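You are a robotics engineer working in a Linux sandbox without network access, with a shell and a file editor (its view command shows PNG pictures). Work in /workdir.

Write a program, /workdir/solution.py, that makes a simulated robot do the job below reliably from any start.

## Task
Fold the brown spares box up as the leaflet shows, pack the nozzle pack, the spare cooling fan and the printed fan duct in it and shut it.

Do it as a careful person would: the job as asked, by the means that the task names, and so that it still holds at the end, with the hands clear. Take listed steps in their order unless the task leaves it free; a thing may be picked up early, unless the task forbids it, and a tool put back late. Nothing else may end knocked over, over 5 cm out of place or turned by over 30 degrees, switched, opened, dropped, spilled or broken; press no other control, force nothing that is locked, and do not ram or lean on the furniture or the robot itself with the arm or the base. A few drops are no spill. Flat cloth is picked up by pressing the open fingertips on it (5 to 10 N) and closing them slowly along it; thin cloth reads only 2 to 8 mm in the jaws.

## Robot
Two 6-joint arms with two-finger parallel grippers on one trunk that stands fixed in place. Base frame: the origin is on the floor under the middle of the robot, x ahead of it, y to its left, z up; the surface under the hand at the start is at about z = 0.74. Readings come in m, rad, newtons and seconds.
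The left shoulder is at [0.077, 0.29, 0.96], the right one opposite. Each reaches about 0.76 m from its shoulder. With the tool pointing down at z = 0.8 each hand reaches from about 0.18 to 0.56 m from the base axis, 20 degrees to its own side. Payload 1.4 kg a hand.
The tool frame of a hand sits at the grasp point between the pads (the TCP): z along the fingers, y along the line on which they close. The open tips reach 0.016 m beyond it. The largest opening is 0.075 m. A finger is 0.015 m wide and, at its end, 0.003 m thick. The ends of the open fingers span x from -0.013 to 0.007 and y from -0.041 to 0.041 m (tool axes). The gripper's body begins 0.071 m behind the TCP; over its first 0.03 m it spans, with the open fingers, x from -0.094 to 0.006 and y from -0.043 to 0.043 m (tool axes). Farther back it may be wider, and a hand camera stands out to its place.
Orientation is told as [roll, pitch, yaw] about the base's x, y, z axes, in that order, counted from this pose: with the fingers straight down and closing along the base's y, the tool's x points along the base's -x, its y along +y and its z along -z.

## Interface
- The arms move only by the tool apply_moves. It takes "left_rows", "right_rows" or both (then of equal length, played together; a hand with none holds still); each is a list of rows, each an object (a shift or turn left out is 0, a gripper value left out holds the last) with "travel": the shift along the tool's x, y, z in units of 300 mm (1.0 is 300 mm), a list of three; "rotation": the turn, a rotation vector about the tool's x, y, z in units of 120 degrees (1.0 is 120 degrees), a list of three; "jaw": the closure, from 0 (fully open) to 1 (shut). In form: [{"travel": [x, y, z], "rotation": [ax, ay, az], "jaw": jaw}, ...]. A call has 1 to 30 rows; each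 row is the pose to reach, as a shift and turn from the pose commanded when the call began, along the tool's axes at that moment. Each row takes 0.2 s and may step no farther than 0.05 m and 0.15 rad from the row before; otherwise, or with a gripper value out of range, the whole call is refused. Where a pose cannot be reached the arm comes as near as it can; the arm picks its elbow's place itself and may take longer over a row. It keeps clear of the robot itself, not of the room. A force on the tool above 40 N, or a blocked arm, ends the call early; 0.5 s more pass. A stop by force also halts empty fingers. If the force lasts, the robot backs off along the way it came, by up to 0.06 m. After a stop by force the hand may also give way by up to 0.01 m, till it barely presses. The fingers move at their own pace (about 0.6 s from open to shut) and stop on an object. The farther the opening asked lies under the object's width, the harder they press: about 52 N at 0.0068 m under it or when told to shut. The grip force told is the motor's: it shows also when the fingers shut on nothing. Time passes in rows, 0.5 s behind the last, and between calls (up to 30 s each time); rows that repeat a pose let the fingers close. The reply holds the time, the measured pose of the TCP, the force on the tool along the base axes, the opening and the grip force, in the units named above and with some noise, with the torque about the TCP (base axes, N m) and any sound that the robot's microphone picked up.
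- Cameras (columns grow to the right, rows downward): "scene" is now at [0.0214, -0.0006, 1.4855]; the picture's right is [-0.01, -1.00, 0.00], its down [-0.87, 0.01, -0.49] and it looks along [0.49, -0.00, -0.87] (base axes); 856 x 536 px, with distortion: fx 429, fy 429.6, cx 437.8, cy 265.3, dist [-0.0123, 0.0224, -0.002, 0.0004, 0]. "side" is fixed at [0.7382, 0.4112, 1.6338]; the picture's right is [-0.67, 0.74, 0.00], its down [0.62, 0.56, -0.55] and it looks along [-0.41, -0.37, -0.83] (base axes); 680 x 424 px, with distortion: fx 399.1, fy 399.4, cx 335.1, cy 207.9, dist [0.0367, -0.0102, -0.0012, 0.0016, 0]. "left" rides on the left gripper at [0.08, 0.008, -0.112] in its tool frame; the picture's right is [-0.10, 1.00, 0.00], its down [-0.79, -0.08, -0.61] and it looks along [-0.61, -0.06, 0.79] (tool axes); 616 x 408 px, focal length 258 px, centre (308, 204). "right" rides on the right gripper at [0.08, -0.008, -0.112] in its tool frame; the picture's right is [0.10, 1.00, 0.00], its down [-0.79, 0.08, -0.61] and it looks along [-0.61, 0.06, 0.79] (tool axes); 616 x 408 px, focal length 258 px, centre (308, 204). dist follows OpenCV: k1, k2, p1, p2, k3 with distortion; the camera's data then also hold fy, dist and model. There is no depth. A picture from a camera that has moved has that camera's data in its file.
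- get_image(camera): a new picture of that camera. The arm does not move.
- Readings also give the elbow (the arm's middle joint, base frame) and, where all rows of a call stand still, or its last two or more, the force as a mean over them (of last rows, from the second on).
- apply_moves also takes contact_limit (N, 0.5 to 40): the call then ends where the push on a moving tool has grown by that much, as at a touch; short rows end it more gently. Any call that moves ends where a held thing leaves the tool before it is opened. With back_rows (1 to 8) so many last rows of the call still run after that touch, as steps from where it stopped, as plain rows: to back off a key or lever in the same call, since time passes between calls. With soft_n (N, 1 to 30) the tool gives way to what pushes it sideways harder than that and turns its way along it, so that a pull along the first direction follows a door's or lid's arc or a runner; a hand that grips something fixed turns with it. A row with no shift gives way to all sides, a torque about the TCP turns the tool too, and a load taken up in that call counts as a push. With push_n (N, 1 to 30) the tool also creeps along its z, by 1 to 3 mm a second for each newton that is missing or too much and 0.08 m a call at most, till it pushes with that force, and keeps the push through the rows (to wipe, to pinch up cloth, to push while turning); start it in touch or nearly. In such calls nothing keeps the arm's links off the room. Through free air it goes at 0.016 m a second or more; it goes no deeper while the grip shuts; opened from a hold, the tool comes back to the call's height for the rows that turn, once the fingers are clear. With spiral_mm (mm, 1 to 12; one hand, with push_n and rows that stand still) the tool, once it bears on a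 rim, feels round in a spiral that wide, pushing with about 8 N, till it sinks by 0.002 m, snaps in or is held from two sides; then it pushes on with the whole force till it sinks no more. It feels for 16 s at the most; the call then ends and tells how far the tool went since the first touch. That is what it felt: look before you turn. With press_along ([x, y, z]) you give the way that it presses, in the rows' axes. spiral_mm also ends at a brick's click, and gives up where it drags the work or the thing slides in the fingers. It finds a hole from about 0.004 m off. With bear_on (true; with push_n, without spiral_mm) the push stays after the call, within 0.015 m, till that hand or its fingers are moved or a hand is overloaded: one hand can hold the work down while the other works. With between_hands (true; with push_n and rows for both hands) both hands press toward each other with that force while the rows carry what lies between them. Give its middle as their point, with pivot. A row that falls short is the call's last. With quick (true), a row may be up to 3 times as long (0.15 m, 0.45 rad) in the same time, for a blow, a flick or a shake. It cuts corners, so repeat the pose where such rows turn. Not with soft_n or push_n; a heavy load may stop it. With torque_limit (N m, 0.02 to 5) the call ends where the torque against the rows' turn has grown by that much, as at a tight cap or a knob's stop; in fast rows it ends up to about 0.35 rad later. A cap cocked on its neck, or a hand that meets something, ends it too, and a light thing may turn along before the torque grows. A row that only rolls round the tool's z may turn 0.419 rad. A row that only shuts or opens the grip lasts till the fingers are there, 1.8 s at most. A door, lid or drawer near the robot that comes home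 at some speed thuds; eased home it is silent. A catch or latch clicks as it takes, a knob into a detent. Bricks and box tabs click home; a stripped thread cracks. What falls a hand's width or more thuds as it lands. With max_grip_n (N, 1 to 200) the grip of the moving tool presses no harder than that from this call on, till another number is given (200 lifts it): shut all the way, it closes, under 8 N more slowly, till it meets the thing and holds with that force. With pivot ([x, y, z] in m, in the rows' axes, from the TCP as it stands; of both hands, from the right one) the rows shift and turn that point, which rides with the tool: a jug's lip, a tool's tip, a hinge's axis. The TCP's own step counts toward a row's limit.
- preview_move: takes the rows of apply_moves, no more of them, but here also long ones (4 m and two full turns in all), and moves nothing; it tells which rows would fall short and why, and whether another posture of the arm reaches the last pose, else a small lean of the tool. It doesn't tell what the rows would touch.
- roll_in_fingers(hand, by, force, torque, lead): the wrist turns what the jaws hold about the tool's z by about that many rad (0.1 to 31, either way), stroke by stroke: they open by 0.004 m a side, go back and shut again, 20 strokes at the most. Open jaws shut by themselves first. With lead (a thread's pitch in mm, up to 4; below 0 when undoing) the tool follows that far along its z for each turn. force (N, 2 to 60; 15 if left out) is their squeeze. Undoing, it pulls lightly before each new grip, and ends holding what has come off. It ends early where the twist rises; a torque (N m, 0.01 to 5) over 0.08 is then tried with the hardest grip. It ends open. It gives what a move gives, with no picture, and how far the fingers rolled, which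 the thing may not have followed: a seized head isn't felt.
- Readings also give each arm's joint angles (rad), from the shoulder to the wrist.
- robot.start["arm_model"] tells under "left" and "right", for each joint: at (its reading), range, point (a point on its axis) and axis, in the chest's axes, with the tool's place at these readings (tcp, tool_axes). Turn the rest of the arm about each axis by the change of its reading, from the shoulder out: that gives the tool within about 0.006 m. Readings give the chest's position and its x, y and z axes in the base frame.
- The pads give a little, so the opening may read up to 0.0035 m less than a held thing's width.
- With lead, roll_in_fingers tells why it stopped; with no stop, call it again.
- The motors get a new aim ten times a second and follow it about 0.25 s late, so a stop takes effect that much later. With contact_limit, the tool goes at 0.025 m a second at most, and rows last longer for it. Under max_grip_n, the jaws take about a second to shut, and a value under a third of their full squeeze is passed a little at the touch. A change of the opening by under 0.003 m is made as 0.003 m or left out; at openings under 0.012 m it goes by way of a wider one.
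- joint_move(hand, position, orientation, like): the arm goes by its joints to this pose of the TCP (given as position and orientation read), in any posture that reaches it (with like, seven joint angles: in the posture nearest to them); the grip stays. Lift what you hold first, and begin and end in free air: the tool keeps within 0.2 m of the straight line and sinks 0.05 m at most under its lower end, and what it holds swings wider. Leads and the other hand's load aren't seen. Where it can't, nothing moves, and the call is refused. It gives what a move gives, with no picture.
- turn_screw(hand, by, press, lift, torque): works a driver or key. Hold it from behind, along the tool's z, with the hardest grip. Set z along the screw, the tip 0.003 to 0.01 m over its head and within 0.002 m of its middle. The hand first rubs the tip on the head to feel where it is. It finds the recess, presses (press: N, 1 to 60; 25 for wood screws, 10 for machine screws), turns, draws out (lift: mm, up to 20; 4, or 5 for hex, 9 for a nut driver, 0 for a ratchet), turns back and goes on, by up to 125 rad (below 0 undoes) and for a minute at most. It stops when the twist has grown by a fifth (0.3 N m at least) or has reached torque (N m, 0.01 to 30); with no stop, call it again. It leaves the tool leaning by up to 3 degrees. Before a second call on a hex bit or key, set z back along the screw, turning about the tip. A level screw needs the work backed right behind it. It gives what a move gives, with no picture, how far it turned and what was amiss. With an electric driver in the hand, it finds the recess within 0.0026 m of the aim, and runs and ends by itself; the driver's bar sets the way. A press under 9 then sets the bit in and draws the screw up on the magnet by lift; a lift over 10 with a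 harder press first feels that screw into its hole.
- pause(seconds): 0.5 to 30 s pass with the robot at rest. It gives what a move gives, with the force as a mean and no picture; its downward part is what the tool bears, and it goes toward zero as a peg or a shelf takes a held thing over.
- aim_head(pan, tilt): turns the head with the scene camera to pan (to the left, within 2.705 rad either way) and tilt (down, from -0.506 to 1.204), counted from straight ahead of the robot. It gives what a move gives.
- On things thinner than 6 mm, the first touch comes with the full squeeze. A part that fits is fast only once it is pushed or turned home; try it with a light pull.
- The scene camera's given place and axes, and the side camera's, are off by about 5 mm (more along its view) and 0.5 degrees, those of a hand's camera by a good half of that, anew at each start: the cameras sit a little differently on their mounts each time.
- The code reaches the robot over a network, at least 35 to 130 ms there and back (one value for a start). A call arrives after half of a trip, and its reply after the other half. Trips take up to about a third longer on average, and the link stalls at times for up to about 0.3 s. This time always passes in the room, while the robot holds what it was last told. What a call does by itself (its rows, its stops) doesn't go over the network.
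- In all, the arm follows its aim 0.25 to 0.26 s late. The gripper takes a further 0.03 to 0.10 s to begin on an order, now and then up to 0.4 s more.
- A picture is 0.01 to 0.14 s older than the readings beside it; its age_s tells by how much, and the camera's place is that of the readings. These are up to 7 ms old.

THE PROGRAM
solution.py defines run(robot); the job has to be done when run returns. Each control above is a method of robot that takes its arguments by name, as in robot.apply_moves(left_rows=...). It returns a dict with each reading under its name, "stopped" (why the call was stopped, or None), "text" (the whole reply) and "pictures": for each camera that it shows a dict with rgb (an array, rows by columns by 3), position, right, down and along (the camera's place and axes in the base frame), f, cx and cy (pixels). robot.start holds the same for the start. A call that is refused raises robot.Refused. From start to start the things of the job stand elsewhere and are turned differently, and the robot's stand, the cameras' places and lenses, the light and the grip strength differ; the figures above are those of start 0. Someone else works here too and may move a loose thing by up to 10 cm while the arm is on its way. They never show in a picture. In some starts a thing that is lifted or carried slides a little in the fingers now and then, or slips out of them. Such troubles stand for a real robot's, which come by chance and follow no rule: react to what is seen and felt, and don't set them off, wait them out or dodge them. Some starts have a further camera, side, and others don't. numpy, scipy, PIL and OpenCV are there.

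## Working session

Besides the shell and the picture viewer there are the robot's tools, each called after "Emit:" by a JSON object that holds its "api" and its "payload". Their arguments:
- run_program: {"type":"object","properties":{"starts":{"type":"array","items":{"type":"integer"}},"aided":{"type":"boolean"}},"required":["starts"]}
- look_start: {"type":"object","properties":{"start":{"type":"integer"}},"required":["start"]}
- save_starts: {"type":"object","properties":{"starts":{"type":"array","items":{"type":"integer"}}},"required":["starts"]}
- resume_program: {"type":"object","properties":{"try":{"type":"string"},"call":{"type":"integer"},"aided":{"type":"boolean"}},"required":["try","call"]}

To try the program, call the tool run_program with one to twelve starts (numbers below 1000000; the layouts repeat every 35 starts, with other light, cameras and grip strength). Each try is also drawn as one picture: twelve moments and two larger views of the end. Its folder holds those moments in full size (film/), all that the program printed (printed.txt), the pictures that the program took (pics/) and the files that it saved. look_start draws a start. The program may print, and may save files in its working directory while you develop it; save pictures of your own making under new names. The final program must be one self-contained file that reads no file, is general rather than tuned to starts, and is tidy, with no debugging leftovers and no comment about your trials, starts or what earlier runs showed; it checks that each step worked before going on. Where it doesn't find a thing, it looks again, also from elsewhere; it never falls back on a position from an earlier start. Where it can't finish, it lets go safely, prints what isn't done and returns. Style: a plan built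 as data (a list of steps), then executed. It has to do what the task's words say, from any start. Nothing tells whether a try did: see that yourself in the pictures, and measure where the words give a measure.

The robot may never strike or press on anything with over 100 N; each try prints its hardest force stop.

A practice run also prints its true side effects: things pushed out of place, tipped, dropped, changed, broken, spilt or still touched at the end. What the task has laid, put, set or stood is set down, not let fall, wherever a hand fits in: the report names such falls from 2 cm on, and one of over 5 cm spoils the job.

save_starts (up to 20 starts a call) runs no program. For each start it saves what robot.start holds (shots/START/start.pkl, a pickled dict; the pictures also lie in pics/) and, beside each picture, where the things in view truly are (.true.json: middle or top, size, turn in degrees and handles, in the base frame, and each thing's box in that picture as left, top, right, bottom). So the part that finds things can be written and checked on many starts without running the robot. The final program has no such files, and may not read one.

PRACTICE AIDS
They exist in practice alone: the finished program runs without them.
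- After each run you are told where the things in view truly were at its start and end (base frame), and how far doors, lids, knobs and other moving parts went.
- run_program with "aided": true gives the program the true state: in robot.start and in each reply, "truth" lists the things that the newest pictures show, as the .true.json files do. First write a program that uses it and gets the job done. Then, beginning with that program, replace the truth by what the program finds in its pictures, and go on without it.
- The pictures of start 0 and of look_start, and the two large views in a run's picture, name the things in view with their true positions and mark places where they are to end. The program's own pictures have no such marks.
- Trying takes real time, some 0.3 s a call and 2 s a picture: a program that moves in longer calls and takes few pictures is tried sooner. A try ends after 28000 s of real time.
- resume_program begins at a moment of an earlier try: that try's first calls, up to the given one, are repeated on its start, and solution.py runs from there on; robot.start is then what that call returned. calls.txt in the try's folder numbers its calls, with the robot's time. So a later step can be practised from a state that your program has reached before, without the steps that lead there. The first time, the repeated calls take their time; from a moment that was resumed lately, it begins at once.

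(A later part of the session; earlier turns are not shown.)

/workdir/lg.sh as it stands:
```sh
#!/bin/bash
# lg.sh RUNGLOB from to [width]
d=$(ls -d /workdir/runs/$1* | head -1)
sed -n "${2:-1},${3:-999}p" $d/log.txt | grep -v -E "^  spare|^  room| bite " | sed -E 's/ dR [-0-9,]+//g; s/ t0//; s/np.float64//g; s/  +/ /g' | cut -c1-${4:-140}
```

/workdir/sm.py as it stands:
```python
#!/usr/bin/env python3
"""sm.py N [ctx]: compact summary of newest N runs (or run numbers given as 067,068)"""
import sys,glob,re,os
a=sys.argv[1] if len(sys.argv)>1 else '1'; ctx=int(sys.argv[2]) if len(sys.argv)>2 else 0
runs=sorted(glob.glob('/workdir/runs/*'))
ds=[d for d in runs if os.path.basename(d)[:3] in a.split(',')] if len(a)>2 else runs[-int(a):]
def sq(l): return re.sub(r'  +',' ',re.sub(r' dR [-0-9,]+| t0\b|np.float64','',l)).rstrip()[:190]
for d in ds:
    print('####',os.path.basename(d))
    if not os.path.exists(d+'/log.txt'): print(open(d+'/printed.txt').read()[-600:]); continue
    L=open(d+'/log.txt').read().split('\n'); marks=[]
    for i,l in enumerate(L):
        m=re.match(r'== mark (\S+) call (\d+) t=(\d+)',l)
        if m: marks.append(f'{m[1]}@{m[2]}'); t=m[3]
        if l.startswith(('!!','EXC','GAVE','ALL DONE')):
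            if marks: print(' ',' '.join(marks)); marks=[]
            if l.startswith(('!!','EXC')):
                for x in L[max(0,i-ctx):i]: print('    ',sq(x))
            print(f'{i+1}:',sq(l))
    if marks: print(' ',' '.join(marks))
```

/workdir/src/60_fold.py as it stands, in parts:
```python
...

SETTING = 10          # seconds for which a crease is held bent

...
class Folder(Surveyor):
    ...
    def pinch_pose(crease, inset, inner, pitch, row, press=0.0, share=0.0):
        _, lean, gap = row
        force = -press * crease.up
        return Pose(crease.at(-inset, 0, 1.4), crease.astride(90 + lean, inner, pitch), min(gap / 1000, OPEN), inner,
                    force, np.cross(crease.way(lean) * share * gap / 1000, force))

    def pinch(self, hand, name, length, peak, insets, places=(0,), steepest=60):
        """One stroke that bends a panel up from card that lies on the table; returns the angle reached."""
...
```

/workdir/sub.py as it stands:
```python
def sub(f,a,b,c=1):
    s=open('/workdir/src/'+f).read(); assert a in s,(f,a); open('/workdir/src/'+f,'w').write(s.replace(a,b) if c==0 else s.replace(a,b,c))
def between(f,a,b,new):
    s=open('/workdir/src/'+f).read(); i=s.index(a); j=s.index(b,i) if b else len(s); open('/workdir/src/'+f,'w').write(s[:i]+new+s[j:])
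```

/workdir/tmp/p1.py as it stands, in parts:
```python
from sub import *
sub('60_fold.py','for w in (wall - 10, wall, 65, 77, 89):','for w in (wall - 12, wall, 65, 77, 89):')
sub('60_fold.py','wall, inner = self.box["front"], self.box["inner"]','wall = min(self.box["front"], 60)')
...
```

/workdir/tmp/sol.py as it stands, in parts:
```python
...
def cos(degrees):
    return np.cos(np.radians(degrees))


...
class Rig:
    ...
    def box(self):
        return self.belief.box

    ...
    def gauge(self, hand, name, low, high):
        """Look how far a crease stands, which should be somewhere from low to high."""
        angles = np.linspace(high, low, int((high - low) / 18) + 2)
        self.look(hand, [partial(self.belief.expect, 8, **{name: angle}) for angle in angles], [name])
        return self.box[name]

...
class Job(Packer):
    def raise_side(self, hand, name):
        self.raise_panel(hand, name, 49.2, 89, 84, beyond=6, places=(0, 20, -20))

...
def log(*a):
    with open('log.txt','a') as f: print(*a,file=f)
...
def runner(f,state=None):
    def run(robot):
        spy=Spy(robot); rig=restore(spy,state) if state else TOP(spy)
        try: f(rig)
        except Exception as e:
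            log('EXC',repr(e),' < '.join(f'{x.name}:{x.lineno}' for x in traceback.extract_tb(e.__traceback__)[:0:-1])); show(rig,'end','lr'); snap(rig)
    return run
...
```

Emit:
{"api": "run_program", "payload": {"starts": [22,54,47,35,59,50], "aided": true}}

```text
start 22: the program ran to its end; ended at 1511 s after 516 calls; force stops 1, the hardest at 40 N; side effects: none; picture: runs/072_start22/film.png
truly, at the start (base frame, m): brown spares box middle [0.457, 0.184, 0.741], turned 11.0 degrees; nozzle pack middle [0.7, -0.148, 0.758], turned -119.0 degrees; brown spares box inside top [0.457, 0.186, 0.743], turned 11.0 degrees; spare cooling fan middle [0.551, -0.067, 0.759], turned -119.0 degrees; printed fan duct middle [0.625, -0.108, 0.759], turned -119.0 degrees; brown spares box left side middle [0.348, 0.164, 0.741], turned to -0.0 degrees (shut 90.0, open 0.0); brown spares box left front ear middle [0.365, 0.071, 0.741], turned to -0.0 degrees (shut 90.0, open 0.0); brown spares box left back ear middle [0.331, 0.256, 0.741], turned to 0.0 degrees (shut 90.0, open 0.0); brown spares box front wall middle [0.474, 0.092, 0.741], turned to -0.0 degrees (shut 90.0, open 0.0); brown spares box wall top middle [0.479, 0.065, 0.741], turned to -0.0 degrees (shut 90.0, open 0.0); brown spares box back wall middle [0.44, 0.277, 0.741], turned to -0.0 degrees (shut 90.0, open 0.0); brown spares box inner wall middle [0.485, 0.038, 0.741], turned to 0.0 degrees (shut 90.0, open 0.0); brown spares box left lid wing middle [0.325, 0.348, 0.741], turned to 0.0 degrees (shut 90.0, open 0.0); brown spares box lid middle [0.424, 0.364, 0.741], turned to -0.0 degrees (shut 90.0, open 0.0); brown spares box right side middle [0.566, 0.205,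 0.741], turned to -0.0 degrees (shut 90.0, open 0.0); brown spares box right front ear middle [0.584, 0.111, 0.741], turned to -0.0 degrees (shut 90.0, open 0.0)
truly, at the end (base frame, m): brown spares box middle [0.408, 0.147, 0.741], turned -1.0 degrees; nozzle pack middle [0.411, 0.124, 0.752], turned -2.0 degrees; brown spares box inside top [0.408, 0.149, 0.743], turned -1.0 degrees; spare cooling fan middle [0.44, 0.18, 0.753], turned -3.0 degrees; printed fan duct middle [0.379, 0.186, 0.753], turned -90.0 degrees; brown spares box left back ear middle [0.35, 0.214, 0.766], turned to 89.4 degrees (shut 90.0, open 0.0); brown spares box back wall middle [0.409, 0.217, 0.766], turned to 87.6 degrees (shut 90.0, open 0.0); brown spares box right back ear middle [0.468, 0.213, 0.766], turned to 89.4 degrees (shut 90.0, open 0.0); brown spares box left lid wing middle [0.329, 0.153, 0.77], turned to 98.6 degrees (shut 90.0, open 0.0); brown spares box lid middle [0.408, 0.154, 0.788], turned to 94.2 degrees (shut 90.0, open 0.0); brown spares box left side middle [0.321, 0.148, 0.766], turned to 89.7 degrees (shut 90.0, open 0.0); brown spares box right lid wing middle [0.487, 0.151, 0.77], turned to 101.3 degrees (shut 90.0, open 0.0)
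truly, parts that move: brown spares box left side turns from 90 (shut) to 0 (open) degrees: -0 at the start, -0 to 142 on the way, 89.7 at the end; brown spares box left front ear turns from 90 (shut) to 0 (open) degrees: -0 at the start, -15.6 to 155 on the way, 89.6 at the end; brown spares box left back ear turns from 90 (shut) to 0 (open) degrees: 0 at the start, -15.6 to 154.4 on the way, 89.4 at the end; brown spares box front wall turns from 90 (shut) to 0 (open) degrees: -0 at the start, -0.1 to 90.6 on the way, 89.4 at the end; brown spares box wall top turns from 90 (shut) to 0 (open) degrees: -0 at the start, -0 to 93.9 on the way, 92.1 at the end; brown spares box back wall turns from 90 (shut) to 0 (open) degrees: -0 at the start, -0.7 to 90.6 on the way, 87.6 at the end; brown spares box inner wall turns from 90 (shut) to 0 (open) degrees: 0 at the start, 0 to 154.9 on the way, 87.1 at the end; brown spares box left lid wing turns from 90 (shut) to 0 (open) degrees: 0 at the start, 0 to 165.3 on the way, 98.6 at the end
roll the front wall over till its tabs click: the left hand finds no place to hold the box down
pack the nozzle pack: the right arm does not reach
pack the nozzle pack: the right arm does not reach
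pack the nozzle pack: the right arm does not reach

start 54: the program ran to its end; ended at 1679 s after 547 calls; force stops 0; side effects: none; picture: runs/072_start54/film.png
truly, at the start (base frame, m): brown spares box middle [0.53, 0.062, 0.741], turned 38.0 degrees; nozzle pack middle [0.605, -0.226, 0.758], turned -73.0 degrees; brown spares box inside top [0.529, 0.064, 0.743], turned 38.0 degrees; spare cooling fan middle [0.442, -0.275, 0.759], turned -73.0 degrees; printed fan duct middle [0.523, -0.25, 0.759], turned -73.0 degrees; brown spares box left lid wing middle [0.337, 0.146, 0.741], turned to 0.0 degrees (shut 90.0, open 0.0); brown spares box left back ear middle [0.385, 0.067, 0.741], turned to 0.0 degrees (shut 90.0, open 0.0); brown spares box lid middle [0.417, 0.206, 0.741], turned to -0.0 degrees (shut 90.0, open 0.0); brown spares box left side middle [0.443, -0.006, 0.741], turned to 0.0 degrees (shut 90.0, open 0.0); brown spares box back wall middle [0.472, 0.136, 0.741], turned to -0.0 degrees (shut 90.0, open 0.0); brown spares box lid flap middle [0.366, 0.272, 0.741], turned to 0.0 degrees (shut 90.0, open 0.0); brown spares box left front ear middle [0.501, -0.081, 0.741], turned to -0.0 degrees (shut 90.0, open 0.0); brown spares box right lid wing middle [0.495, 0.27, 0.741], turned to 0.0 degrees (shut 90.0, open 0.0); brown spares box right back ear middle [0.56, 0.204, 0.741], turned to 0.0 degrees (shut 90.0, open 0.0); brown spares box front wall middle [0.588, -0.011, 0.741], turned to -0.0 degrees (shut 90.0, open 0.0); brown spares box right side middle [0.617, 0.131, 0.741], turned to -0.0 degrees (shut 90.0, open 0.0)
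truly, at the end (base frame, m): brown spares box middle [0.437, 0.136, 0.741], turned 2.0 degrees; nozzle pack middle [0.439, 0.101, 0.752], turned 2.0 degrees; brown spares box inside top [0.437, 0.138, 0.743], turned 2.0 degrees; spare cooling fan middle [0.467, 0.171, 0.753], turned 0.0 degrees; printed fan duct middle [0.405, 0.17, 0.753], turned 92.0 degrees; brown spares box left back ear middle [0.376, 0.2, 0.766], turned to 90.2 degrees (shut 90.0, open 0.0); brown spares box back wall middle [0.435, 0.206, 0.766], turned to 87.5 degrees (shut 90.0, open 0.0); spares order board middle [0.518, -0.252, 0.744], turned -73.0 degrees; brown spares box right back ear middle [0.494, 0.204, 0.766], turned to 90.2 degrees (shut 90.0, open 0.0); brown spares box left lid wing middle [0.358, 0.138, 0.773], turned to 99.3 degrees (shut 90.0, open 0.0); brown spares box lid middle [0.437, 0.143, 0.791], turned to 92.3 degrees (shut 90.0, open 0.0); brown spares box left side middle [0.351, 0.134, 0.766], turned to 89.7 degrees (shut 90.0, open 0.0)
truly, parts that move: brown spares box left lid wing turns from 90 (shut) to 0 (open) degrees: 0 at the start, 0 to 167.2 on the way, 99.3 at the end; brown spares box left back ear turns from 90 (shut) to 0 (open) degrees: 0 at the start, -11.3 to 154 on the way, 90.2 at the end; brown spares box lid turns from 90 (shut) to 0 (open) degrees: -0 at the start, -0.1 to 93.4 on the way, 92.3 at the end; brown spares box left side turns from 90 (shut) to 0 (open) degrees: 0 at the start, 0 to 140.3 on the way, 89.7 at the end; brown spares box back wall turns from 90 (shut) to 0 (open) degrees: -0 at the start, -0.7 to 90.6 on the way, 87.5 at the end; brown spares box lid flap turns from 90 (shut) to 0 (open) degrees: 0 at the start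, 0 to 115.3 on the way, 87.3 at the end; brown spares box left front ear turns from 90 (shut) to 0 (open) degrees: -0 at the start, -11.3 to 154.7 on the way, 89.6 at the end; brown spares box right lid wing turns from 90 (shut) to 0 (open) degrees: 0 at the start, 0 to 167.5 on the way, 99.5 at the end
raise the near side: the sideL does not stay up

start 47: the program ran to its end; ended at 1631 s after 534 calls; force stops 0; side effects: none; picture: runs/072_start47/film.png
truly, at the start (base frame, m): brown spares box middle [0.452, 0.287, 0.741], turned 16.0 degrees; nozzle pack middle [0.468, -0.05, 0.758], turned 56.0 degrees; brown spares box inside top [0.451, 0.289, 0.743], turned 16.0 degrees; spare cooling fan middle [0.609, -0.146, 0.759], turned 56.0 degrees; printed fan duct middle [0.539, -0.098, 0.759], turned 56.0 degrees; brown spares box left side middle [0.345, 0.257, 0.741], turned to -0.0 degrees (shut 90.0, open 0.0); brown spares box left front ear middle [0.371, 0.166, 0.741], turned to -0.0 degrees (shut 90.0, open 0.0); brown spares box left back ear middle [0.32, 0.347, 0.741], turned to 0.0 degrees (shut 90.0, open 0.0); brown spares box front wall middle [0.478, 0.197, 0.741], turned to -0.0 degrees (shut 90.0, open 0.0); brown spares box wall top middle [0.485, 0.17, 0.741], turned to -0.0 degrees (shut 90.0, open 0.0); brown spares box back wall middle [0.426, 0.378, 0.741], turned to -0.0 degrees (shut 90.0, open 0.0); brown spares box inner wall middle [0.493, 0.144, 0.741], turned to -0.0 degrees (shut 90.0, open 0.0); brown spares box left lid wing middle [0.304, 0.438, 0.741], turned to 0.0 degrees (shut 90.0, open 0.0); brown spares box lid middle [0.402, 0.463, 0.741], turned to 0.0 degrees (shut 90.0, open 0.0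); brown spares box right side middle [0.559, 0.318, 0.741], turned to -0.0 degrees (shut 90.0, open 0.0); brown spares box right front ear middle [0.585, 0.227, 0.741], turned to -0.0 degrees (shut 90.0, open 0.0)
truly, at the end (base frame, m): brown spares box middle [0.4, 0.145, 0.741], turned -2.0 degrees; nozzle pack middle [0.399, 0.115, 0.752], turned 174.0 degrees; brown spares box inside top [0.4, 0.147, 0.743], turned -2.0 degrees; spare cooling fan middle [0.432, 0.171, 0.753], turned 87.0 degrees; printed fan duct middle [0.361, 0.176, 0.753], turned 89.0 degrees; brown spares box left back ear middle [0.343, 0.213, 0.766], turned to 90.2 degrees (shut 90.0, open 0.0); brown spares box back wall middle [0.402, 0.215, 0.766], turned to 87.7 degrees (shut 90.0, open 0.0); brown spares box right back ear middle [0.461, 0.209, 0.766], turned to 89.5 degrees (shut 90.0, open 0.0); brown spares box left lid wing middle [0.321, 0.153, 0.769], turned to 98.7 degrees (shut 90.0, open 0.0); brown spares box lid middle [0.4, 0.152, 0.787], turned to 95.2 degrees (shut 90.0, open 0.0); brown spares box left side middle [0.313, 0.149, 0.766], turned to 89.8 degrees (shut 90.0, open 0.0); brown spares box right lid wing middle [0.479, 0.147, 0.769], turned to 99.0 degrees (shut 90.0, open 0.0)
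truly, parts that move: brown spares box left side turns from 90 (shut) to 0 (open) degrees: -0 at the start, -0 to 142.4 on the way, 89.8 at the end; brown spares box left front ear turns from 90 (shut) to 0 (open) degrees: -0 at the start, -17.9 to 153 on the way, 89.6 at the end; brown spares box left back ear turns from 90 (shut) to 0 (open) degrees: 0 at the start, -17.9 to 154.6 on the way, 90.2 at the end; brown spares box front wall turns from 90 (shut) to 0 (open) degrees: -0 at the start, -1.6 to 90.6 on the way, 89.4 at the end; brown spares box wall top turns from 90 (shut) to 0 (open) degrees: -0 at the start, -0 to 94.1 on the way, 91.2 at the end; brown spares box back wall turns from 90 (shut) to 0 (open) degrees: -0 at the start, -0.6 to 90.6 on the way, 87.7 at the end; brown spares box inner wall turns from 90 (shut) to 0 (open) degrees: -0 at the start, -0 to 154.8 on the way, 88 at the end; brown spares box left lid wing turns from 90 (shut) to 0 (open) degrees: 0 at the start, 0 to 166.1 on the way, 98.7 at the end

start 35: the program ran to its end; ended at 1467 s after 473 calls; force stops 0; side effects: none; picture: runs/072_start35/film.png
truly, at the start (base frame, m): brown spares box middle [0.389, 0.134, 0.741], turned -5.0 degrees; nozzle pack middle [0.34, -0.228, 0.758], turned 111.0 degrees; brown spares box inside top [0.389, 0.136, 0.743], turned -5.0 degrees; spare cooling fan middle [0.499, -0.167, 0.759], turned 111.0 degrees; printed fan duct middle [0.42, -0.198, 0.759], turned 111.0 degrees; spares order board middle [0.424, -0.196, 0.744], turned 111.0 degrees; brown spares box back wall middle [0.397, 0.228, 0.741], turned to -0.0 degrees (shut 90.0, open 0.0); brown spares box left side middle [0.278, 0.144, 0.741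], turned to -0.0 degrees (shut 90.0, open 0.0); brown spares box left back ear middle [0.286, 0.237, 0.741], turned to 0.0 degrees (shut 90.0, open 0.0); brown spares box front wall middle [0.381, 0.041, 0.741], turned to -0.0 degrees (shut 90.0, open 0.0); brown spares box right side middle [0.5, 0.125, 0.741], turned to -0.0 degrees (shut 90.0, open 0.0); brown spares box left front ear middle [0.27, 0.049, 0.741], turned to -0.0 degrees (shut 90.0, open 0.0); brown spares box right back ear middle [0.507, 0.218, 0.741], turned to 0.0 degrees (shut 90.0, open 0.0); brown spares box lid middle [0.404, 0.316, 0.741], turned to -0.0 degrees (shut 90.0, open 0.0); brown spares box wall top middle [0.379, 0.013, 0.741], turned to -0.0 degrees (shut 90.0, open 0.0); brown spares box left lid wing middle [0.305, 0.327, 0.741], turned to 0.0 degrees (shut 90.0, open 0.0)
truly, at the end (base frame, m): brown spares box middle [0.391, 0.141, 0.741], turned 1.0 degrees; brown spares box inside top [0.391, 0.143, 0.743], turned 1.0 degrees; spare cooling fan middle [0.42, 0.182, 0.753], turned -179.0 degrees; printed fan duct middle [0.356, 0.17, 0.753], turned -179.0 degrees; brown spares box left back ear middle [0.331, 0.207, 0.766], turned to 89.4 degrees (shut 90.0, open 0.0); brown spares box back wall middle [0.39, 0.211, 0.766], turned to 87.6 degrees (shut 90.0, open 0.0); brown spares box right back ear middle [0.449, 0.208, 0.766], turned to 89.4 degrees (shut 90.0, open 0.0); brown spares box lid middle [0.391, 0.148, 0.787], turned to 95.2 degrees (shut 90.0, open 0.0); spares order board middle [0.425, -0.195, 0.744], turned 111.0 degrees; brown spares box left lid wing middle [0.312, 0.145, 0.769], turned to 100.3 degrees (shut 90.0, open 0.0); brown spares box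 left side middle [0.304, 0.14, 0.766], turned to 89.8 degrees (shut 90.0, open 0.0); yellow towel middle [0.625, 0.639, 0.765], its own corners [[0.655, 0.739, 0.748], [0.555, 0.658, 0.741], [0.599, 0.518, 0.743], [0.674, 0.686, 0.755]], 20% lying open; brown spares box right lid wing middle [0.469, 0.147, 0.769], turned to 101.1 degrees (shut 90.0, open 0.0); brown spares box right side middle [0.477, 0.142, 0.766], turned to 89.9 degrees (shut 90.0, open 0.0)
truly, parts that move: brown spares box back wall turns from 90 (shut) to 0 (open) degrees: -0 at the start, -1.9 to 90.6 on the way, 87.6 at the end; brown spares box left side turns from 90 (shut) to 0 (open) degrees: -0 at the start, -0 to 143.7 on the way, 89.8 at the end; brown spares box left back ear turns from 90 (shut) to 0 (open) degrees: 0 at the start, -17.1 to 154.7 on the way, 89.4 at the end; brown spares box front wall turns from 90 (shut) to 0 (open) degrees: -0 at the start, -0.2 to 90.7 on the way, 89.4 at the end; brown spares box right side turns from 90 (shut) to 0 (open) degrees: -0 at the start, -0 to 151.2 on the way, 89.9 at the end; brown spares box left front ear turns from 90 (shut) to 0 (open) degrees: -0 at the start, -16.7 to 154.7 on the way, 89.6 at the end; brown spares box right back ear turns from 90 (shut) to 0 (open) degrees: 0 at the start, -46.2 to 154 on the way, 89.4 at the end; brown spares box lid turns from 90 (shut) to 0 (open) degrees: -0 at the start, -0.1 to 95.3 on the way, 95.2 at the end

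start 59: the program ran to its end; ended at 1608 s after 517 calls; force stops 2, the hardest at 40 N; side effects: none; picture: runs/072_start59/film.png
truly, at the start (base frame, m): brown spares box middle [0.508, 0.24, 0.741], turned -16.0 degrees; nozzle pack middle [0.499, -0.07, 0.758], turned 14.0 degrees; brown spares box inside top [0.508, 0.242, 0.743], turned -16.0 degrees; spare cooling fan middle [0.541, -0.235, 0.759], turned 14.0 degrees; printed fan duct middle [0.52, -0.152, 0.759], turned 14.0 degrees; brown spares box left front ear middle [0.375, 0.179, 0.741], turned to -0.0 degrees (shut 90.0, open 0.0); brown spares box inner wall middle [0.467, 0.097, 0.741], turned to 0.0 degrees (shut 90.0, open 0.0); brown spares box wall top middle [0.475, 0.123, 0.741], turned to -0.0 degrees (shut 90.0, open 0.0); brown spares box left side middle [0.401, 0.27, 0.741], turned to -0.0 degrees (shut 90.0, open 0.0); brown spares box front wall middle [0.482, 0.15, 0.741], turned to -0.0 degrees (shut 90.0, open 0.0); brown spares box left back ear middle [0.426, 0.36, 0.741], turned to 0.0 degrees (shut 90.0, open 0.0); brown spares box right front ear middle [0.589, 0.119, 0.741], turned to -0.0 degrees (shut 90.0, open 0.0); brown spares box back wall middle [0.533, 0.331, 0.741], turned to -0.0 degrees (shut 90.0, open 0.0); brown spares box right side middle [0.615, 0.21, 0.741], turned to -0.0 degrees (shut 90.0, open 0.0); brown spares box left lid wing middle [0.461, 0.446, 0.741], turned to 0.0 degrees (shut 90.0, open 0.0); spares order board middle [0.521, -0.157, 0.744], turned 14.0 degrees
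truly, at the end (base frame, m): brown spares box middle [0.444, 0.14, 0.741], turned -1.0 degrees; nozzle pack middle [0.445, 0.13, 0.752], turned -2.0 degrees; brown spares box inside top [0.444, 0.142, 0.743], turned -1.0 degrees; spare cooling fan middle [0.477, 0.184, 0.753], turned 90.0 degrees; printed fan duct middle [0.413, 0.176, 0.753], turned 89.0 degrees; brown spares box left back ear middle [0.386, 0.207, 0.766], turned to 89.7 degrees (shut 90.0, open 0.0); brown spares box back wall middle [0.446, 0.21, 0.766], turned to 87.7 degrees (shut 90.0, open 0.0); brown spares box left lid wing middle [0.365, 0.147, 0.769], turned to 99.3 degrees (shut 90.0, open 0.0); brown spares box right back ear middle [0.505, 0.205, 0.766], turned to 89.5 degrees (shut 90.0, open 0.0); brown spares box left side middle [0.358, 0.142, 0.766], turned to 89.8 degrees (shut 90.0, open 0.0); brown spares box lid middle [0.444, 0.147, 0.787], turned to 95.3 degrees (shut 90.0, open 0.0)
truly, parts that move: brown spares box left front ear turns from 90 (shut) to 0 (open) degrees: -0 at the start, -19.7 to 154.3 on the way, 89.6 at the end; brown spares box inner wall turns from 90 (shut) to 0 (open) degrees: 0 at the start, 0 to 154.6 on the way, 87.7 at the end; brown spares box wall top turns from 90 (shut) to 0 (open) degrees: -0 at the start, -0 to 93.9 on the way, 91.5 at the end; brown spares box left side turns from 90 (shut) to 0 (open) degrees: -0 at the start, -0 to 144.9 on the way, 89.8 at the end; brown spares box front wall turns from 90 (shut) to 0 (open) degrees: -0 at the start, -0.1 to 90.6 on the way, 89.4 at the end; brown spares box left back ear turns from 90 (shut) to 0 (open) degrees: 0 at the start, -20 to 154.7 on the way, 89.7 at the end; brown spares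 box right front ear turns from 90 (shut) to 0 (open) degrees: -0 at the start, -25.9 to 154.2 on the way, 89.6 at the end; brown spares box back wall turns from 90 (shut) to 0 (open) degrees: -0 at the start, -1 to 90.6 on the way, 87.7 at the end

start 50: the program ran to its end; ended at 1652 s after 467 calls; force stops 0; side effects: none; picture: runs/072_start50/film.png
truly, at the start (base frame, m): brown spares box middle [0.494, 0.175, 0.741], turned -11.0 degrees; nozzle pack middle [0.537, -0.115, 0.758], turned 73.0 degrees; brown spares box inside top [0.494, 0.176, 0.743], turned -11.0 degrees; spare cooling fan middle [0.699, -0.166, 0.759], turned 73.0 degrees; printed fan duct middle [0.618, -0.141, 0.759], turned 73.0 degrees; brown spares box left front ear middle [0.367, 0.102, 0.741], turned to -0.0 degrees (shut 90.0, open 0.0); brown spares box inner wall middle [0.466, 0.028, 0.741], turned to 0.0 degrees (shut 90.0, open 0.0); brown spares box left side middle [0.385, 0.195, 0.741], turned to -0.0 degrees (shut 90.0, open 0.0); brown spares box wall top middle [0.471, 0.055, 0.741], turned to -0.0 degrees (shut 90.0, open 0.0); spares order board middle [0.623, -0.142, 0.744], turned 73.0 degrees; brown spares box front wall middle [0.476, 0.082, 0.741], turned to -0.0 degrees (shut 90.0, open 0.0); brown spares box left back ear middle [0.402, 0.287, 0.741], turned to 0.0 degrees (shut 90.0, open 0.0); brown spares box right front ear middle [0.585, 0.061, 0.741], turned to -0.0 degrees (shut 90.0, open 0.0); brown spares box back wall middle [0.512, 0.267, 0.741], turned to -0.0 degrees (shut 90.0, open 0.0); brown spares box left lid wing middle [0.43, 0.375, 0.741], turned to 0.0 degrees (shut 90.0, open 0.0); brown spares box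 right side middle [0.603, 0.154, 0.741], turned to -0.0 degrees (shut 90.0, open 0.0)
truly, at the end (base frame, m): brown spares box middle [0.49, 0.211, 0.742], turned 3.0 degrees; nozzle pack middle [0.537, -0.115, 0.758], turned 73.0 degrees; brown spares box inside top [0.49, 0.212, 0.743], turned 3.0 degrees; spare cooling fan middle [0.699, -0.166, 0.759], turned 73.0 degrees; printed fan duct middle [0.618, -0.141, 0.759], turned 73.0 degrees; brown spares box left side middle [0.4, 0.206, 0.766], turned to 81.8 degrees (shut 90.0, open 0.0); brown spares box left back ear middle [0.395, 0.299, 0.766], turned to -0.6 degrees (shut 90.0, open 0.0); brown spares box left front ear middle [0.405, 0.111, 0.766], turned to -0.6 degrees (shut 90.0, open 0.0); brown spares box back wall middle [0.485, 0.304, 0.741], turned to -0.0 degrees (shut 90.0, open 0.0); brown spares box front wall middle [0.496, 0.117, 0.742], turned to 0.0 degrees (shut 90.0, open 0.0); brown spares box wall top middle [0.497, 0.089, 0.742], turned to -0.0 degrees (shut 90.0, open 0.0); brown spares box inner wall middle [0.499, 0.062, 0.742], turned to -0.0 degrees (shut 90.0, open 0.0); brown spares box right side middle [0.601, 0.217, 0.742], turned to 0.0 degrees (shut 90.0, open 0.0); brown spares box left lid wing middle [0.38, 0.39, 0.742], turned to 0.0 degrees (shut 90.0, open 0.0); brown spares box lid middle [0.48, 0.393, 0.741], turned to 0.0 degrees (shut 90.0, open 0.0); brown spares box right back ear middle [0.596, 0.31, 0.742], turned to 0.2 degrees (shut 90.0, open 0.0)
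truly, parts that move: brown spares box left front ear turns from 90 (shut) to 0 (open) degrees: -0 at the start, -7.6 to 0.1 on the way, -0.6 at the end; brown spares box inner wall turns from 90 (shut) to 0 (open) degrees: 0 at the start, 0 to 0 on the way, -0 at the end; brown spares box left side turns from 90 (shut) to 0 (open) degrees: -0 at the start, -0 to 138.1 on the way, 81.8 at the end; brown spares box wall top turns from 90 (shut) to 0 (open) degrees: -0 at the start, -0 to -0 on the way, -0 at the end; brown spares box front wall turns from 90 (shut) to 0 (open) degrees: -0 at the start, -0 to 0.2 on the way, 0 at the end; brown spares box left back ear turns from 90 (shut) to 0 (open) degrees: 0 at the start, -7.6 to 0 on the way, -0.6 at the end; brown spares box right front ear turns from 90 (shut) to 0 (open) degrees: -0 at the start, -0 to -0 on the way, 0 at the end; brown spares box back wall turns from 90 (shut) to 0 (open) degrees: -0 at the start, -0 to -0 on the way, -0 at the end
raise the near side: the sideL does not stay up
raise the near side: the sideL does not stay up
raise the near side: the sideL does not stay up
raise the near side: the sideL does not stay up
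raise the near side: the sideL does not stay up
```

```bash
cd /workdir; ./sm.py 072; echo; ./lg.sh 072_start50 1 400 150 | sed -n '/^-- 3 /,$p' | head -75
```

```text
#### 072_start22
  0@6 1@19 2@24 3@48 4@55 5@56 6@69 7@103 8@103 9@119 10@126 11@141 12@158 13@174 14@191 15@199 16@223 17@230
196: !! SETBACK the left hand finds no place to hold the box down pin < lock_roll
  18@299 19@315 20@339 21@363 22@378 23@392 24@393 25@407 26@420
342: !! SETBACK the right arm does not reach go < take_spare < pack
351: !! SETBACK the right arm does not reach go < take_spare < pack
360: !! SETBACK the right arm does not reach go < take_spare < pack
  27@470 28@516
404: ALL DONE
#### 072_start35
  0@6 1@19 2@24 3@40 4@47 5@48 6@60 7@101 8@101 9@117 10@117 11@132 12@149 13@165 14@182 15@206 16@222 17@229 18@279 19@295 20@319 21@352 22@367 23@386 24@387 25@400 26@413 27@426 28@473
368: ALL DONE
#### 072_start47
  0@6 1@19 2@24 3@48 4@56 5@57 6@69 7@93 8@127 9@151 10@151 11@181 12@198 13@214 14@231 15@239 16@255 17@263 18@323 19@339 20@372 21@396 22@412 23@432 24@433 25@446 26@474 27@488 28@534
406: ALL DONE
#### 072_start50
  0@6 1@19 2@24 3@64 4@71 5@72 6@83
123: !! SETBACK the sideL does not stay up raise_panel < raise_side
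180: !! SETBACK the sideL does not stay up raise_panel < raise_side
236: !! SETBACK the sideL does not stay up raise_panel < raise_side
292: !! SETBACK the sideL does not stay up raise_panel < raise_side
348: !! SETBACK the sideL does not stay up raise_panel < raise_side
350: GAVE UP
#### 072_start54
  0@6 1@19 2@24 3@48 4@56 5@57 6@68
111: !! SETBACK the sideL does not stay up raise_panel < raise_side
  7@156 8@165 9@181 10@188 11@203 12@220 13@236 14@252 15@260 16@284 17@291 18@337 19@361 20@394 21@426 22@441 23@460 24@461 25@474 26@489 27@502 28@547
423: ALL DONE
#### 072_start59
  0@6 1@19 2@24 3@57 4@65 5@66 6@77 7@101 8@143 9@159 10@159 11@174 12@191 13@207 14@224 15@232 16@266 17@273 18@327 19@343 20@375 21@399 22@415 23@430 24@431 25@444 26@457 27@470 28@517
399: ALL DONE

-- 3 raise one side @24
 pinch sideL start 0 inset 3 0 -1 0 25 [28. 23. 51.]
 look 26 l 124/151 -1,-0,-0 [32/34] 
 29 bent l:-89,-0,4 e -6,-0,3 F -2,0,25 g48/7 | box -8,-7,-0 y-1 sideL=28
 31 off l:-84,-0,65 e -0,-0,-0 F 1,0,-1 g64/0 | box -8,-7,1 y-1 sideL=11
 look 32 l 133/167 2,-1,0 [32/34] 
 pinch sideL start 12 inset 15 0 -1 0 25 [44. 25. 60.]
 look 34 l 111/146 -1,2,-1 [32/34] 
 37 bent l:-79,1,4 e -7,1,3 F -5,1,22 g56/0 | box -6,-7,-0 y-1 sideL=40
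 39 off l:-72,1,65 e -0,1,-0 F -2,0,-3 g74/0 | box -6,-7,1 y-1 sideL=20
 look 40 l 127/148 0,-1,0 [32/35] 
 pinch sideL start 20 inset 17 0 1 0 25 [52. 24. 59.]
 look 42 l 105/126 -0,2,0 [32/35] 
 45 bent l:-79,-0,5 e -9,-0,4 F -1,-1,25 g54/4 | box -7,-7,-0 y-1 sideL=50
 47 off l:-71,-0,65 e -1,-0,-1 F -1,-0,-1 g74/0 | box -7,-7,1 y-1 sideL=26
 look 48 l 107/114 2,-0,1 [32/35] 
 pinch sideL start 26 inset 19 0 -1 0 25 [60. 24. 57.]
 look 50 l 127/175 -1,-1,1 [44/66] 
 53 bent l:-78,1,6 e -10,1,4 F -3,1,23 g51/0 | box -7,-8,-0 y-1 sideL=56
 55 off l:-68,0,64 e -0,0,-1 F 3,0,-1 g73/0 | box -6,-8,1 y-1 sideL=30
 look 56 l 157/185 -0,1,0 [53/66] 
 pinch sideL start 32 inset 21 0 1 0 20 [130. 20. 18.]
 look 58 l 141/170 0,-0,1 [43/66] 
 61 bent l:-77,0,6 e -12,0,4 F -3,-0,25 g12/3 | box -8,-7,-0 y-1 sideL=112
 63 off l:-66,-0,65 e -1,-0,-1 F 0,-1,-0 g46/0 | box -7,-7,1 y-1 sideL=66
 look 64 l 159/167 3,0,0 [65/67] 
== mark 3 call 64 t=194
-- 4 lay the box ready @64
 slide ('sideL', 0, 0, 1) 2 1 455,210,741
 look 66 l 138/204 -1,-0,-1 [33/75] 
 68 grip 2.0 l:-99,4,29 e 0,-2,-1 F -1,-0,2 g2/60 | box -4,-8,1 y-1 
 69 slid l:-145,9,30 e 1,-0,-0 F -1,0,2 g2/59 | box -53,13,-0 y9 
 look 71 l 134/206 1,2,-0 [22/75] 
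 71 off l:-116,9,66 e -1,1,-0 F 2,-1,-1 g30/0 | box -5,-4,1 y-1 
== mark 4 call 71 t=207
-- 5 clear the way @71
== mark 5 call 72 t=213
-- 6 gauge the right arm @72
 look 74 r 278/345 9,14,11 [56/78] 
 look 76 r 291/337 -1,-4,-5 [60/77] 
 look 78 r 194/247 4,-4,-8 [16/26] 
 look 80 r 296/356 -1,2,1 [46/62] 
 look 82 r 301/421 -1,0,-0 [61/80] 
== mark 6 call 83 t=240
-- 7 raise the near side @83
 pinch sideL start 66 inset 43 0 1 0 25 [156. 25. 23.]
 look 85 l 138/159 0,-2,2 [57/67] 
 88 bent l:-61,-1,8 e -18,-1,7 F -1,-1,24 g19/5 | box -6,-4,-0 y-1 sideL=136 fearL=-3 bearL=-3
 90 off l:-44,-2,64 e -1,-2,-2 F 1,-1,-1 g57/0 | box -5,-4,1 y-1 sideL=80 fearL=-1 bearL=-1
 look 91 l 156/171 -1,-1,-0 [57/68] 
 pinch sideL start 81 inset 45 -20 -1 0 25 [163. 25. 19.]
 look 93 l 136/195 -0,1,-0 [50/69] 
 96 bent l:-66,-20,7 e -25,-0,5 F -3,-1,24 g15/5 | box -7,-4,-0 y-1 sideL=138 fearL=-7 bearL=-7
 98 off l:-43,-24,65 e -1,-4,-0 F -1,-0,1 g60/0 | box -6,-4,1 y-1 sideL=81 fearL=-0 bearL=-0
 look 99 l 158/203 -1,-0,-0 [70/78] 
 pinch sideL start 82 inset 45 0 1 0 25 [162. 25. 20.]
 look 102 l 134/153 -1,-1,-0 [56/68] 
105 bent l:-67,-1,7 e -25,-1,5 F -4,-1,24 g16/6 | box -7,-6,-0 y-1 sideL=138 fearL=-7 bearL=-7
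107 off l:-43,-3,64 e -1,-3,-1 F -5,2,-0 g60/0 | box -5,-4,-0 y-1 sideL=81 fearL=-0 bearL=-0
 look 108 l 154/169 -2,-1,-0 [57/68] 
 pinch sideL start 82 inset 45 0 1 -15 25 [162. 25. 20.]
 look 110 l 129/144 1,1,0 [54/64] 
113 bent l:-63,-1,8 e -21,-1,6 F -0,-1,23 g17/5 | box -7,-5,-0 y-1 sideL=138 bearL=-6 fearL=-6
115 off l:-43,-6,64 e -2,-6,-1 F 3,1,-2 g59/0 | box -5,-5,1 y-1 sideL=81 fearL=-0 bearL=-0
 look 116 l 143/163 -0,2,-0 [50/66] bearL=8/-0
 pinch sideL start 82 inset 45 0 -1 -15 25 [162. 25. 20.]
 look 119 l 161/203 -1,-2,0 [55/72] 
122 bent l:-64,-1,8 e -23,-1,7 F -1,-0,22 g16/5 | box -6,-5,-0 y-1 sideL=137 fearL=-5 bearL=-5
124 off l:-42,-3,65 e -0,-3,-1 F -2,1,-0 g60/0 | box -4,-5,1 y-1 sideL=81 fearL=-1 bearL=-1
 look 125 l 185/231 -2,-1,-0 [65/78] 
 pinch sideL start 82 inset 45 0 1 -30 60 [164. 30. 17.]
 look 128 l 128/138 0,0,0 [47/52] 
131 bent l:-65,-1,9 e -23,-1,8 F -4,0,25 g14/6 | box -7,-7,-0 y-1 sideL=138 bearL=-7 fearL=-7
133 off l:-41,-4,66 e 0,-4,0 F -0,-0,-1 g60/0 | box -4,-7,1 y-0 sideL=82 bearL=-0 fearL=-0
 look 134 l 147/163 -2,3,0 [44/55] 
```

```bash
cd /workdir && grep -h -A4 "pinch side" runs/07[12]_*/log.txt | grep -E "pinch|bent|off" | sed -E 's/ dR [-0-9,]+//g; s/ t0//; s/  +/ /g' | awk '/pinch/{p=$0} /bent/{b=$0} /off/{print p " ## " b " ## " $0; b=""}' | grep -E "\[1[3-9]" | sed -E 's/ pinch side//; s/ inset / i/; s/ [0-9]+ bent l:[-0-9,]+//; s/\| box ([-0-9,]+) y[-0-9]+/b\1/g; s/[0-9]+ off .* b/b/; s/ (fear|bear)[LR]=[-0-9]+//g' | awk 'NR<=60 || NR>110' | cut -c1-130 | head -70
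```

```text
R start 23 i18 25 1 0 60 [155. 60. 8.] ##  ##  b-0,10,1 sideR=38
R start 39 i25 0 1 0 60 [157. 54. 10.] ##  ## 
L start 35 i23 0 -1 0 45 [149. 45. 12.] ##  ##  b12,7,0 sideL=70
L start 71 i45 0 1 0 60 [157. 30. 22.] ##  e -17,-1,-0 F 3,-1,20 g19/6 b7,4,-1 sideL=140 ##
L start 83 i45 0 1 0 60 [163. 30. 18.] ## e -18,-3,2 F 0,-1,20 g17/6 b7,2,-0 sideL=142 ##
L start 84 i45 0 -1 0 60 [166. 30. 16.] ## e -14,-1,2 F 3,1,20 g19/6 b7,2,-0 sideL=141 ##
L start 84 i45 0 1 -15 60 [166. 30. 16.] ## e -17,1,2 F -6,-2,23 g18/6 b7,5,-0 sideL=141 ##
R start 75 i45 0 1 0 60 [163. 30. 18.] ## e 13,4,4 F 5,-0,16 g17/5 b5,4,-0 sideR=144 ##
L start 29 i20 0 1 -30 30 [135. 30. 15.] ##  e -9,-0,7 F -3,0,26 g47/6 b-1,3,-0 sideL=73 ##  b14,5,1 sideL=41
L start 41 i26 -25 -1 0 20 [135. 20. 21.] ##  e -6,-1,3 F -3,-0,22 g21/6 b-2,4,-0 sideL=116 ##  b-2,4,1 sideL=78
L start 78 i45 0 1 0 25 [162. 25. 21.] ##  e -23,-1,5 F 6,-3,22 g17/6 b-2,1,-0 sideL=141 ## 
L start 84 i45 0 1 0 25 [162. 25. 21.] ##  e -17,-0,5 F 1,-2,24 g19/5 b-1,1,-0 sideL=142 ## 
R start 27 i19 20 -1 0 50 [149. 50. 10.] ## e 7,-1,4 F 3,1,23 g41/7 b-2,1,-0 sideR=92 ## b-20,4,1 sideR=54
R start 54 i34 0 1 0 60 [150. 30. 20.] ## e 9,-3,6 F 0,-0,20 g16/6 b-0,2,-0 sideR=139 ##
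R start 84 i45 0 1 0 60 [162. 30. 19.] ## e 11,-0,7 F 5,-1,17 g18/6 b-1,3,-0 sideR=142 ##
R start 39 i25 0 1 0 35 [145. 35. 15.] ##  e 7,-0,6 F -3,-1,22 g12/5 b-3,4,-0 sideR=135 ##  b-4,4,1 sideR=80
L start 47 i29 0 1 0 60 [145. 30. 19.] ##  e -12,2,3 F -3,0,22 g15/5 b3,-2,-0 sideL=136 ##  b3,-2,1 sideL=80
L start 82 i45 0 -1 0 60 [164. 30. 18.] ## e -13,1,3 F 1,-2,20 g20/6 b5,-3,-0 sideL=143 ##
R start 80 i45 0 1 0 60 [164. 30. 18.] ## e 15,-1,7 F 6,0,17 g17/6 b5,-1,-0 sideR=142 ##
L start 28 i19 -25 1 -30 35 [138. 35. 14.] ##  e -20,1,6 F -5,-0,27 g38/9 b-2,1,1 sideL=78 ##  b9,3,1 sideL=44
L start 44 i28 0 1 -30 60 [148. 37. 16.] ##  e -15,-0,7 F 5,-2,22 g8/2 b-2,3,-0 sideL=135 ##  b-1,2,1 sideL=75
L start 76 i45 0 -1 0 60 [162. 30. 19.] ##  e -15,-4,4 F 4,-1,22 g19/6 b-1,1,-0 sideL=141 ## 
R start 26 i19 0 -1 0 50 [150. 50. 10.] ## e 8,-1,1 F 6,1,20 g42/7 b-10,-0,-0 sideR=79 ## b-22,0,1 sideR=46
R start 46 i21 0 -1 0 60 [150. 48. 11.] ##  ## b-9,-3,1 sideR=72
R start 73 i45 0 1 0 60 [163. 30. 18.] ## e 16,-1,7 F 7,-1,16 g15/5 b-1,1,-0 sideR=141 ##
R start 39 i25 0 -1 0 60 [155. 54. 11.] ##  e 6,-1,6 F 3,-0,23 g10/10 b-2,5,-0 sideR=144 ## 
L start 36 i23 0 -1 0 40 [146. 40. 14.] ##  ## b4,3,1 sideL=69
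L start 72 i45 0 -1 0 60 [156. 30. 23.] ## e -10,-1,3 F 1,-1,21 g22/5 b-1,5,-0 sideL=141 ##
L start 37 i23 -25 1 -30 30 [139. 30. 17.] ##  e -5,-2,8 F -2,-1,23 g12/6 b1,-5,-0 sideL=135 ##  b2,-5,1 sideL=80
L start 82 i45 0 -1 0 60 [164. 30. 18.] ##  e -10,-1,4 F -3,-0,22 g23/6 b4,-4,-0 sideL=141 ## 
R start 27 i19 0 -1 0 50 [149. 50. 10.] ##  e 4,4,4 F 2,-1,21 g5/9 b3,-3,-0 sideR=141 ## 
R start 33 i22 0 -1 0 60 [157. 60. 9.] ##  e 4,-2,6 F 1,-1,24 g5/10 b-4,3,-0 sideR=148 ##  b-6,5,1 sideR=90
L start 24 i18 0 1 -30 45 [144. 45. 11.] ##  e -17,1,8 F -4,-1,25 g42/8 b0,4,-0 sideL=77 sideR=85 ##  b15,5,1 sideL=45
L start 46 i29 0 -1 0 60 [146. 31. 18.] ##  e -9,1,5 F -6,0,23 g14/5 b-1,3,-0 sideL=136 ##  b-1,3,1 sideL=80
L start 81 i45 0 -1 0 60 [163. 30. 18.] ## e -12,-0,5 F -2,-0,25 g20/7 b-0,4,-0 sideL=142 ##
R start 24 i18 0 -1 0 60 [154. 60. 8.] ##  e 1,-7,2 F 1,1,24 g9/5 b5,-4,-0 sideR=144 ## 
L start 27 i19 0 1 0 40 [143. 40. 12.] ##  e -19,3,7 F -4,1,24 g43/7 b4,-4,-0 sideL=81 ##  b23,-3,-0 sideL=46
L start 47 i30 0 1 0 60 [145. 30. 19.] ##  e -14,1,4 F -4,1,22 g14/5 b4,-5,-0 sideL=135 ##  b5,-5,1 sideL=80
L start 81 i45 0 1 0 60 [163. 30. 18.] ##  e -15,1,4 F -5,1,21 g20/6 b5,-5,-0 sideL=142 ##
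L start 36 i23 0 -1 0 35 [142. 35. 15.] ##  e -10,-0,6 F -2,-0,24 g12/6 b-0,8,-0 sideL=135 ##  b-0,8,1 sideL=80
L start 80 i45 0 -1 0 60 [164. 30. 18.] ##  e -21,-2,6 F -6,-1,21 g17/6 b-1,8,-0 sideL=141 ## 
L start 83 i45 0 -1 0 60 [165. 30. 16.] ##  e -17,-1,7 F -4,-1,24 g19/6 b-0,9,-0 sideL=142 ## 
L start 84 i45 0 1 0 60 [164. 30. 17.] ##  e -17,-1,6 F -4,-1,24 g19/6 b-0,8,-0 sideL=142 ## 
R start 44 i28 0 1 0 60 [148. 36. 16.] ## e 8,0,4 F 4,1,20 g12/7 b-1,7,-0 sideR=137 ##
R start 82 i45 0 1 0 60 [162. 30. 18.] ## e 11,1,5 F 2,-0,18 g20/6 b-1,8,-0 sideR=141 ##
L start 32 i21 0 1 0 20 [130. 20. 18.] ##  e -12,0,4 F -3,-0,25 g12/3 b-8,-7,-0 sideL=112 ##  b-7,-7,1 sideL=66
L start 66 i43 0 1 0 25 [156. 25. 23.] ##  e -18,-1,7 F -1,-1,24 g19/5 b-6,-4,-0 sideL=136 ## 
L start 81 i45 -20 -1 0 25 [163. 25. 19.] ##  e -25,-0,5 F -3,-1,24 g15/5 b-7,-4,-0 sideL=138 ## 
L start 82 i45 0 1 0 25 [162. 25. 20.] ## e -25,-1,5 F -4,-1,24 g16/6 b-7,-6,-0 sideL=138 ##
L start 82 i45 0 1 -15 25 [162. 25. 20.] ## e -21,-1,6 F -0,-1,23 g17/5 b-7,-5,-0 sideL=138 ##
L start 82 i45 0 -1 -15 25 [162. 25. 20.] ## e -23,-1,7 F -1,-0,22 g16/5 b-6,-5,-0 sideL=137 ##
L start 82 i45 0 1 -30 60 [164. 30. 17.] ## e -23,-1,8 F -4,0,25 g14/6 b-7,-7,-0 sideL=138 ##
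L start 83 i45 0 -1 0 25 [163. 25. 20.] ## e -22,-0,5 F 2,-1,22 g17/6 b-6,-5,-0 sideL=138 ##
L start 83 i45 0 1 -15 25 [163. 25. 20.] ## e -22,-1,7 F 5,-2,24 g15/5 b-6,-6,-0 sideL=137 ##
L start 82 i45 20 -1 -30 20 [160. 20. 24.] ## e -18,-0,7 F 1,-2,23 g21/5 b-9,-7,-0 sideL=136 ##
L start 83 i45 0 1 0 25 [163. 25. 20.] ## e -23,-2,5 F 5,-3,22 g16/5 b-6,-7,-0 sideL=138 ##
L start 83 i45 20 1 -30 25 [163. 25. 20.] ## e -21,-1,8 F -2,-0,24 g16/5 b-6,-5,-0 sideL=137 ##
L start 83 i45 0 -1 -15 20 [161. 20. 23.] ## e -19,-1,5 F 2,-2,23 g19/5 b-6,-6,-0 sideL=137 ##
L start 83 i45 20 -1 -30 20 [161. 20. 24.] ## e -17,-1,7 F -0,-1,25 g20/5 b-7,-5,-0 sideL=137 ##
L start 83 i45 0 -1 0 25 [163. 25. 20.] ## e -22,-0,5 F 4,-0,23 g16/6 b-6,-6,-0 sideL=138 ##
```

```bash
cd /workdir && python3 - <<'EOF'
from sub import *
sub('60_fold.py','''        _, lean, gap = row
        force = -press * crease.up
''','''        angle, lean, gap = row
        force = -press * (crease.up + BRACE * np.interp(angle, (80, 120), (0, 1)) * crease.out)
''')
sub('60_fold.py','SETTING = 10 ','BRACE = 0.0\nSETTING = 10 ')
EOF
cat > exp/r.py <<'EOF'
def f(rig):
    global BRACE
    for BRACE,pk in ((0.3,163),(0.3,163),(0.45,163),(0.45,175)):
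        rig.tried=[]; log('BRACE',BRACE)
        rig.pinch('left','sideL',49.2,pk,[np.clip(63-49.2*cos(rig.box['sideL']),3,45)]); rig.gauge('left','sideL',60,90)
    for BRACE in (0.3,):
        rig.raise_side('left','sideR')
run=runner(f,'072_start50:6')
EOF
./build.sh exp/r.py
```

```text
(no output)
```

Emit:
{"api": "resume_program", "payload": {"try": "072_start50", "call": 83, "aided": true}}

```text
start 50: the program ran to its end; ended at 363 s after 34 calls; force stops 0; side effects: none; picture: runs/073_start50/film.png
truly, at the start (base frame, m): brown spares box middle [0.494, 0.175, 0.741], turned -11.0 degrees; nozzle pack middle [0.537, -0.115, 0.758], turned 73.0 degrees; brown spares box inside top [0.494, 0.176, 0.743], turned -11.0 degrees; spare cooling fan middle [0.699, -0.166, 0.759], turned 73.0 degrees; printed fan duct middle [0.618, -0.141, 0.759], turned 73.0 degrees; brown spares box left front ear middle [0.367, 0.102, 0.741], turned to -0.0 degrees (shut 90.0, open 0.0); brown spares box inner wall middle [0.466, 0.028, 0.741], turned to 0.0 degrees (shut 90.0, open 0.0); brown spares box left side middle [0.385, 0.195, 0.741], turned to -0.0 degrees (shut 90.0, open 0.0); brown spares box wall top middle [0.471, 0.055, 0.741], turned to -0.0 degrees (shut 90.0, open 0.0); spares order board middle [0.623, -0.142, 0.744], turned 73.0 degrees; brown spares box front wall middle [0.476, 0.082, 0.741], turned to -0.0 degrees (shut 90.0, open 0.0); brown spares box left back ear middle [0.402, 0.287, 0.741], turned to 0.0 degrees (shut 90.0, open 0.0); brown spares box right front ear middle [0.585, 0.061, 0.741], turned to -0.0 degrees (shut 90.0, open 0.0); brown spares box back wall middle [0.512, 0.267, 0.741], turned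 to -0.0 degrees (shut 90.0, open 0.0); brown spares box left lid wing middle [0.43, 0.375, 0.741], turned to 0.0 degrees (shut 90.0, open 0.0); brown spares box right side middle [0.603, 0.154, 0.741], turned to -0.0 degrees (shut 90.0, open 0.0)
truly, at the end (base frame, m): brown spares box middle [0.47, 0.204, 0.742], turned -1.0 degrees; nozzle pack middle [0.537, -0.115, 0.758], turned 73.0 degrees; brown spares box inside top [0.47, 0.205, 0.743], turned -1.0 degrees; spare cooling fan middle [0.699, -0.166, 0.759], turned 73.0 degrees; printed fan duct middle [0.618, -0.141, 0.759], turned 73.0 degrees; brown spares box left side middle [0.385, 0.205, 0.766], turned to 93.8 degrees (shut 90.0, open 0.0); brown spares box left back ear middle [0.37, 0.293, 0.767], turned to -37.0 degrees (shut 90.0, open 0.0); brown spares box left front ear middle [0.366, 0.117, 0.767], turned to -37.0 degrees (shut 90.0, open 0.0); brown spares box back wall middle [0.472, 0.298, 0.742], turned to 0.0 degrees (shut 90.0, open 0.0); brown spares box front wall middle [0.468, 0.11, 0.742], turned to 0.2 degrees (shut 90.0, open 0.0); brown spares box wall top middle [0.468, 0.082, 0.742], turned to -0.0 degrees (shut 90.0, open 0.0); brown spares box inner wall middle [0.467, 0.055, 0.742], turned to -0.0 degrees (shut 90.0, open 0.0); brown spares box left lid wing middle [0.373, 0.391, 0.742], turned to 0.0 degrees (shut 90.0, open 0.0); brown spares box right side middle [0.581, 0.202, 0.742], turned to 0.1 degrees (shut 90.0, open 0.0); brown spares box lid middle [0.474, 0.386, 0.742], turned to -0.0 degrees (shut 90.0, open 0.0); brown spares box right back ear middle [0.583, 0.295, 0.742], turned to 0.3 degrees (shut 90.0, open 0.0)
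truly, parts that move: brown spares box left front ear turns from 90 (shut) to 0 (open) degrees: -0 at the start, -65.9 to 0.1 on the way, -37 at the end; brown spares box inner wall turns from 90 (shut) to 0 (open) degrees: 0 at the start, 0 to 0 on the way, -0 at the end; brown spares box left side turns from 90 (shut) to 0 (open) degrees: -0 at the start, -0 to 156.8 on the way, 93.8 at the end; brown spares box wall top turns from 90 (shut) to 0 (open) degrees: -0 at the start, -0 to -0 on the way, -0 at the end; brown spares box front wall turns from 90 (shut) to 0 (open) degrees: -0 at the start, -0 to 0.2 on the way, 0.2 at the end; brown spares box left back ear turns from 90 (shut) to 0 (open) degrees: 0 at the start, -65.8 to 0 on the way, -37 at the end; brown spares box right front ear turns from 90 (shut) to 0 (open) degrees: -0 at the start, -0 to -0 on the way, 0 at the end; brown spares box back wall turns from 90 (shut) to 0 (open) degrees: -0 at the start, -0 to 0.1 on the way, 0 at the end
```

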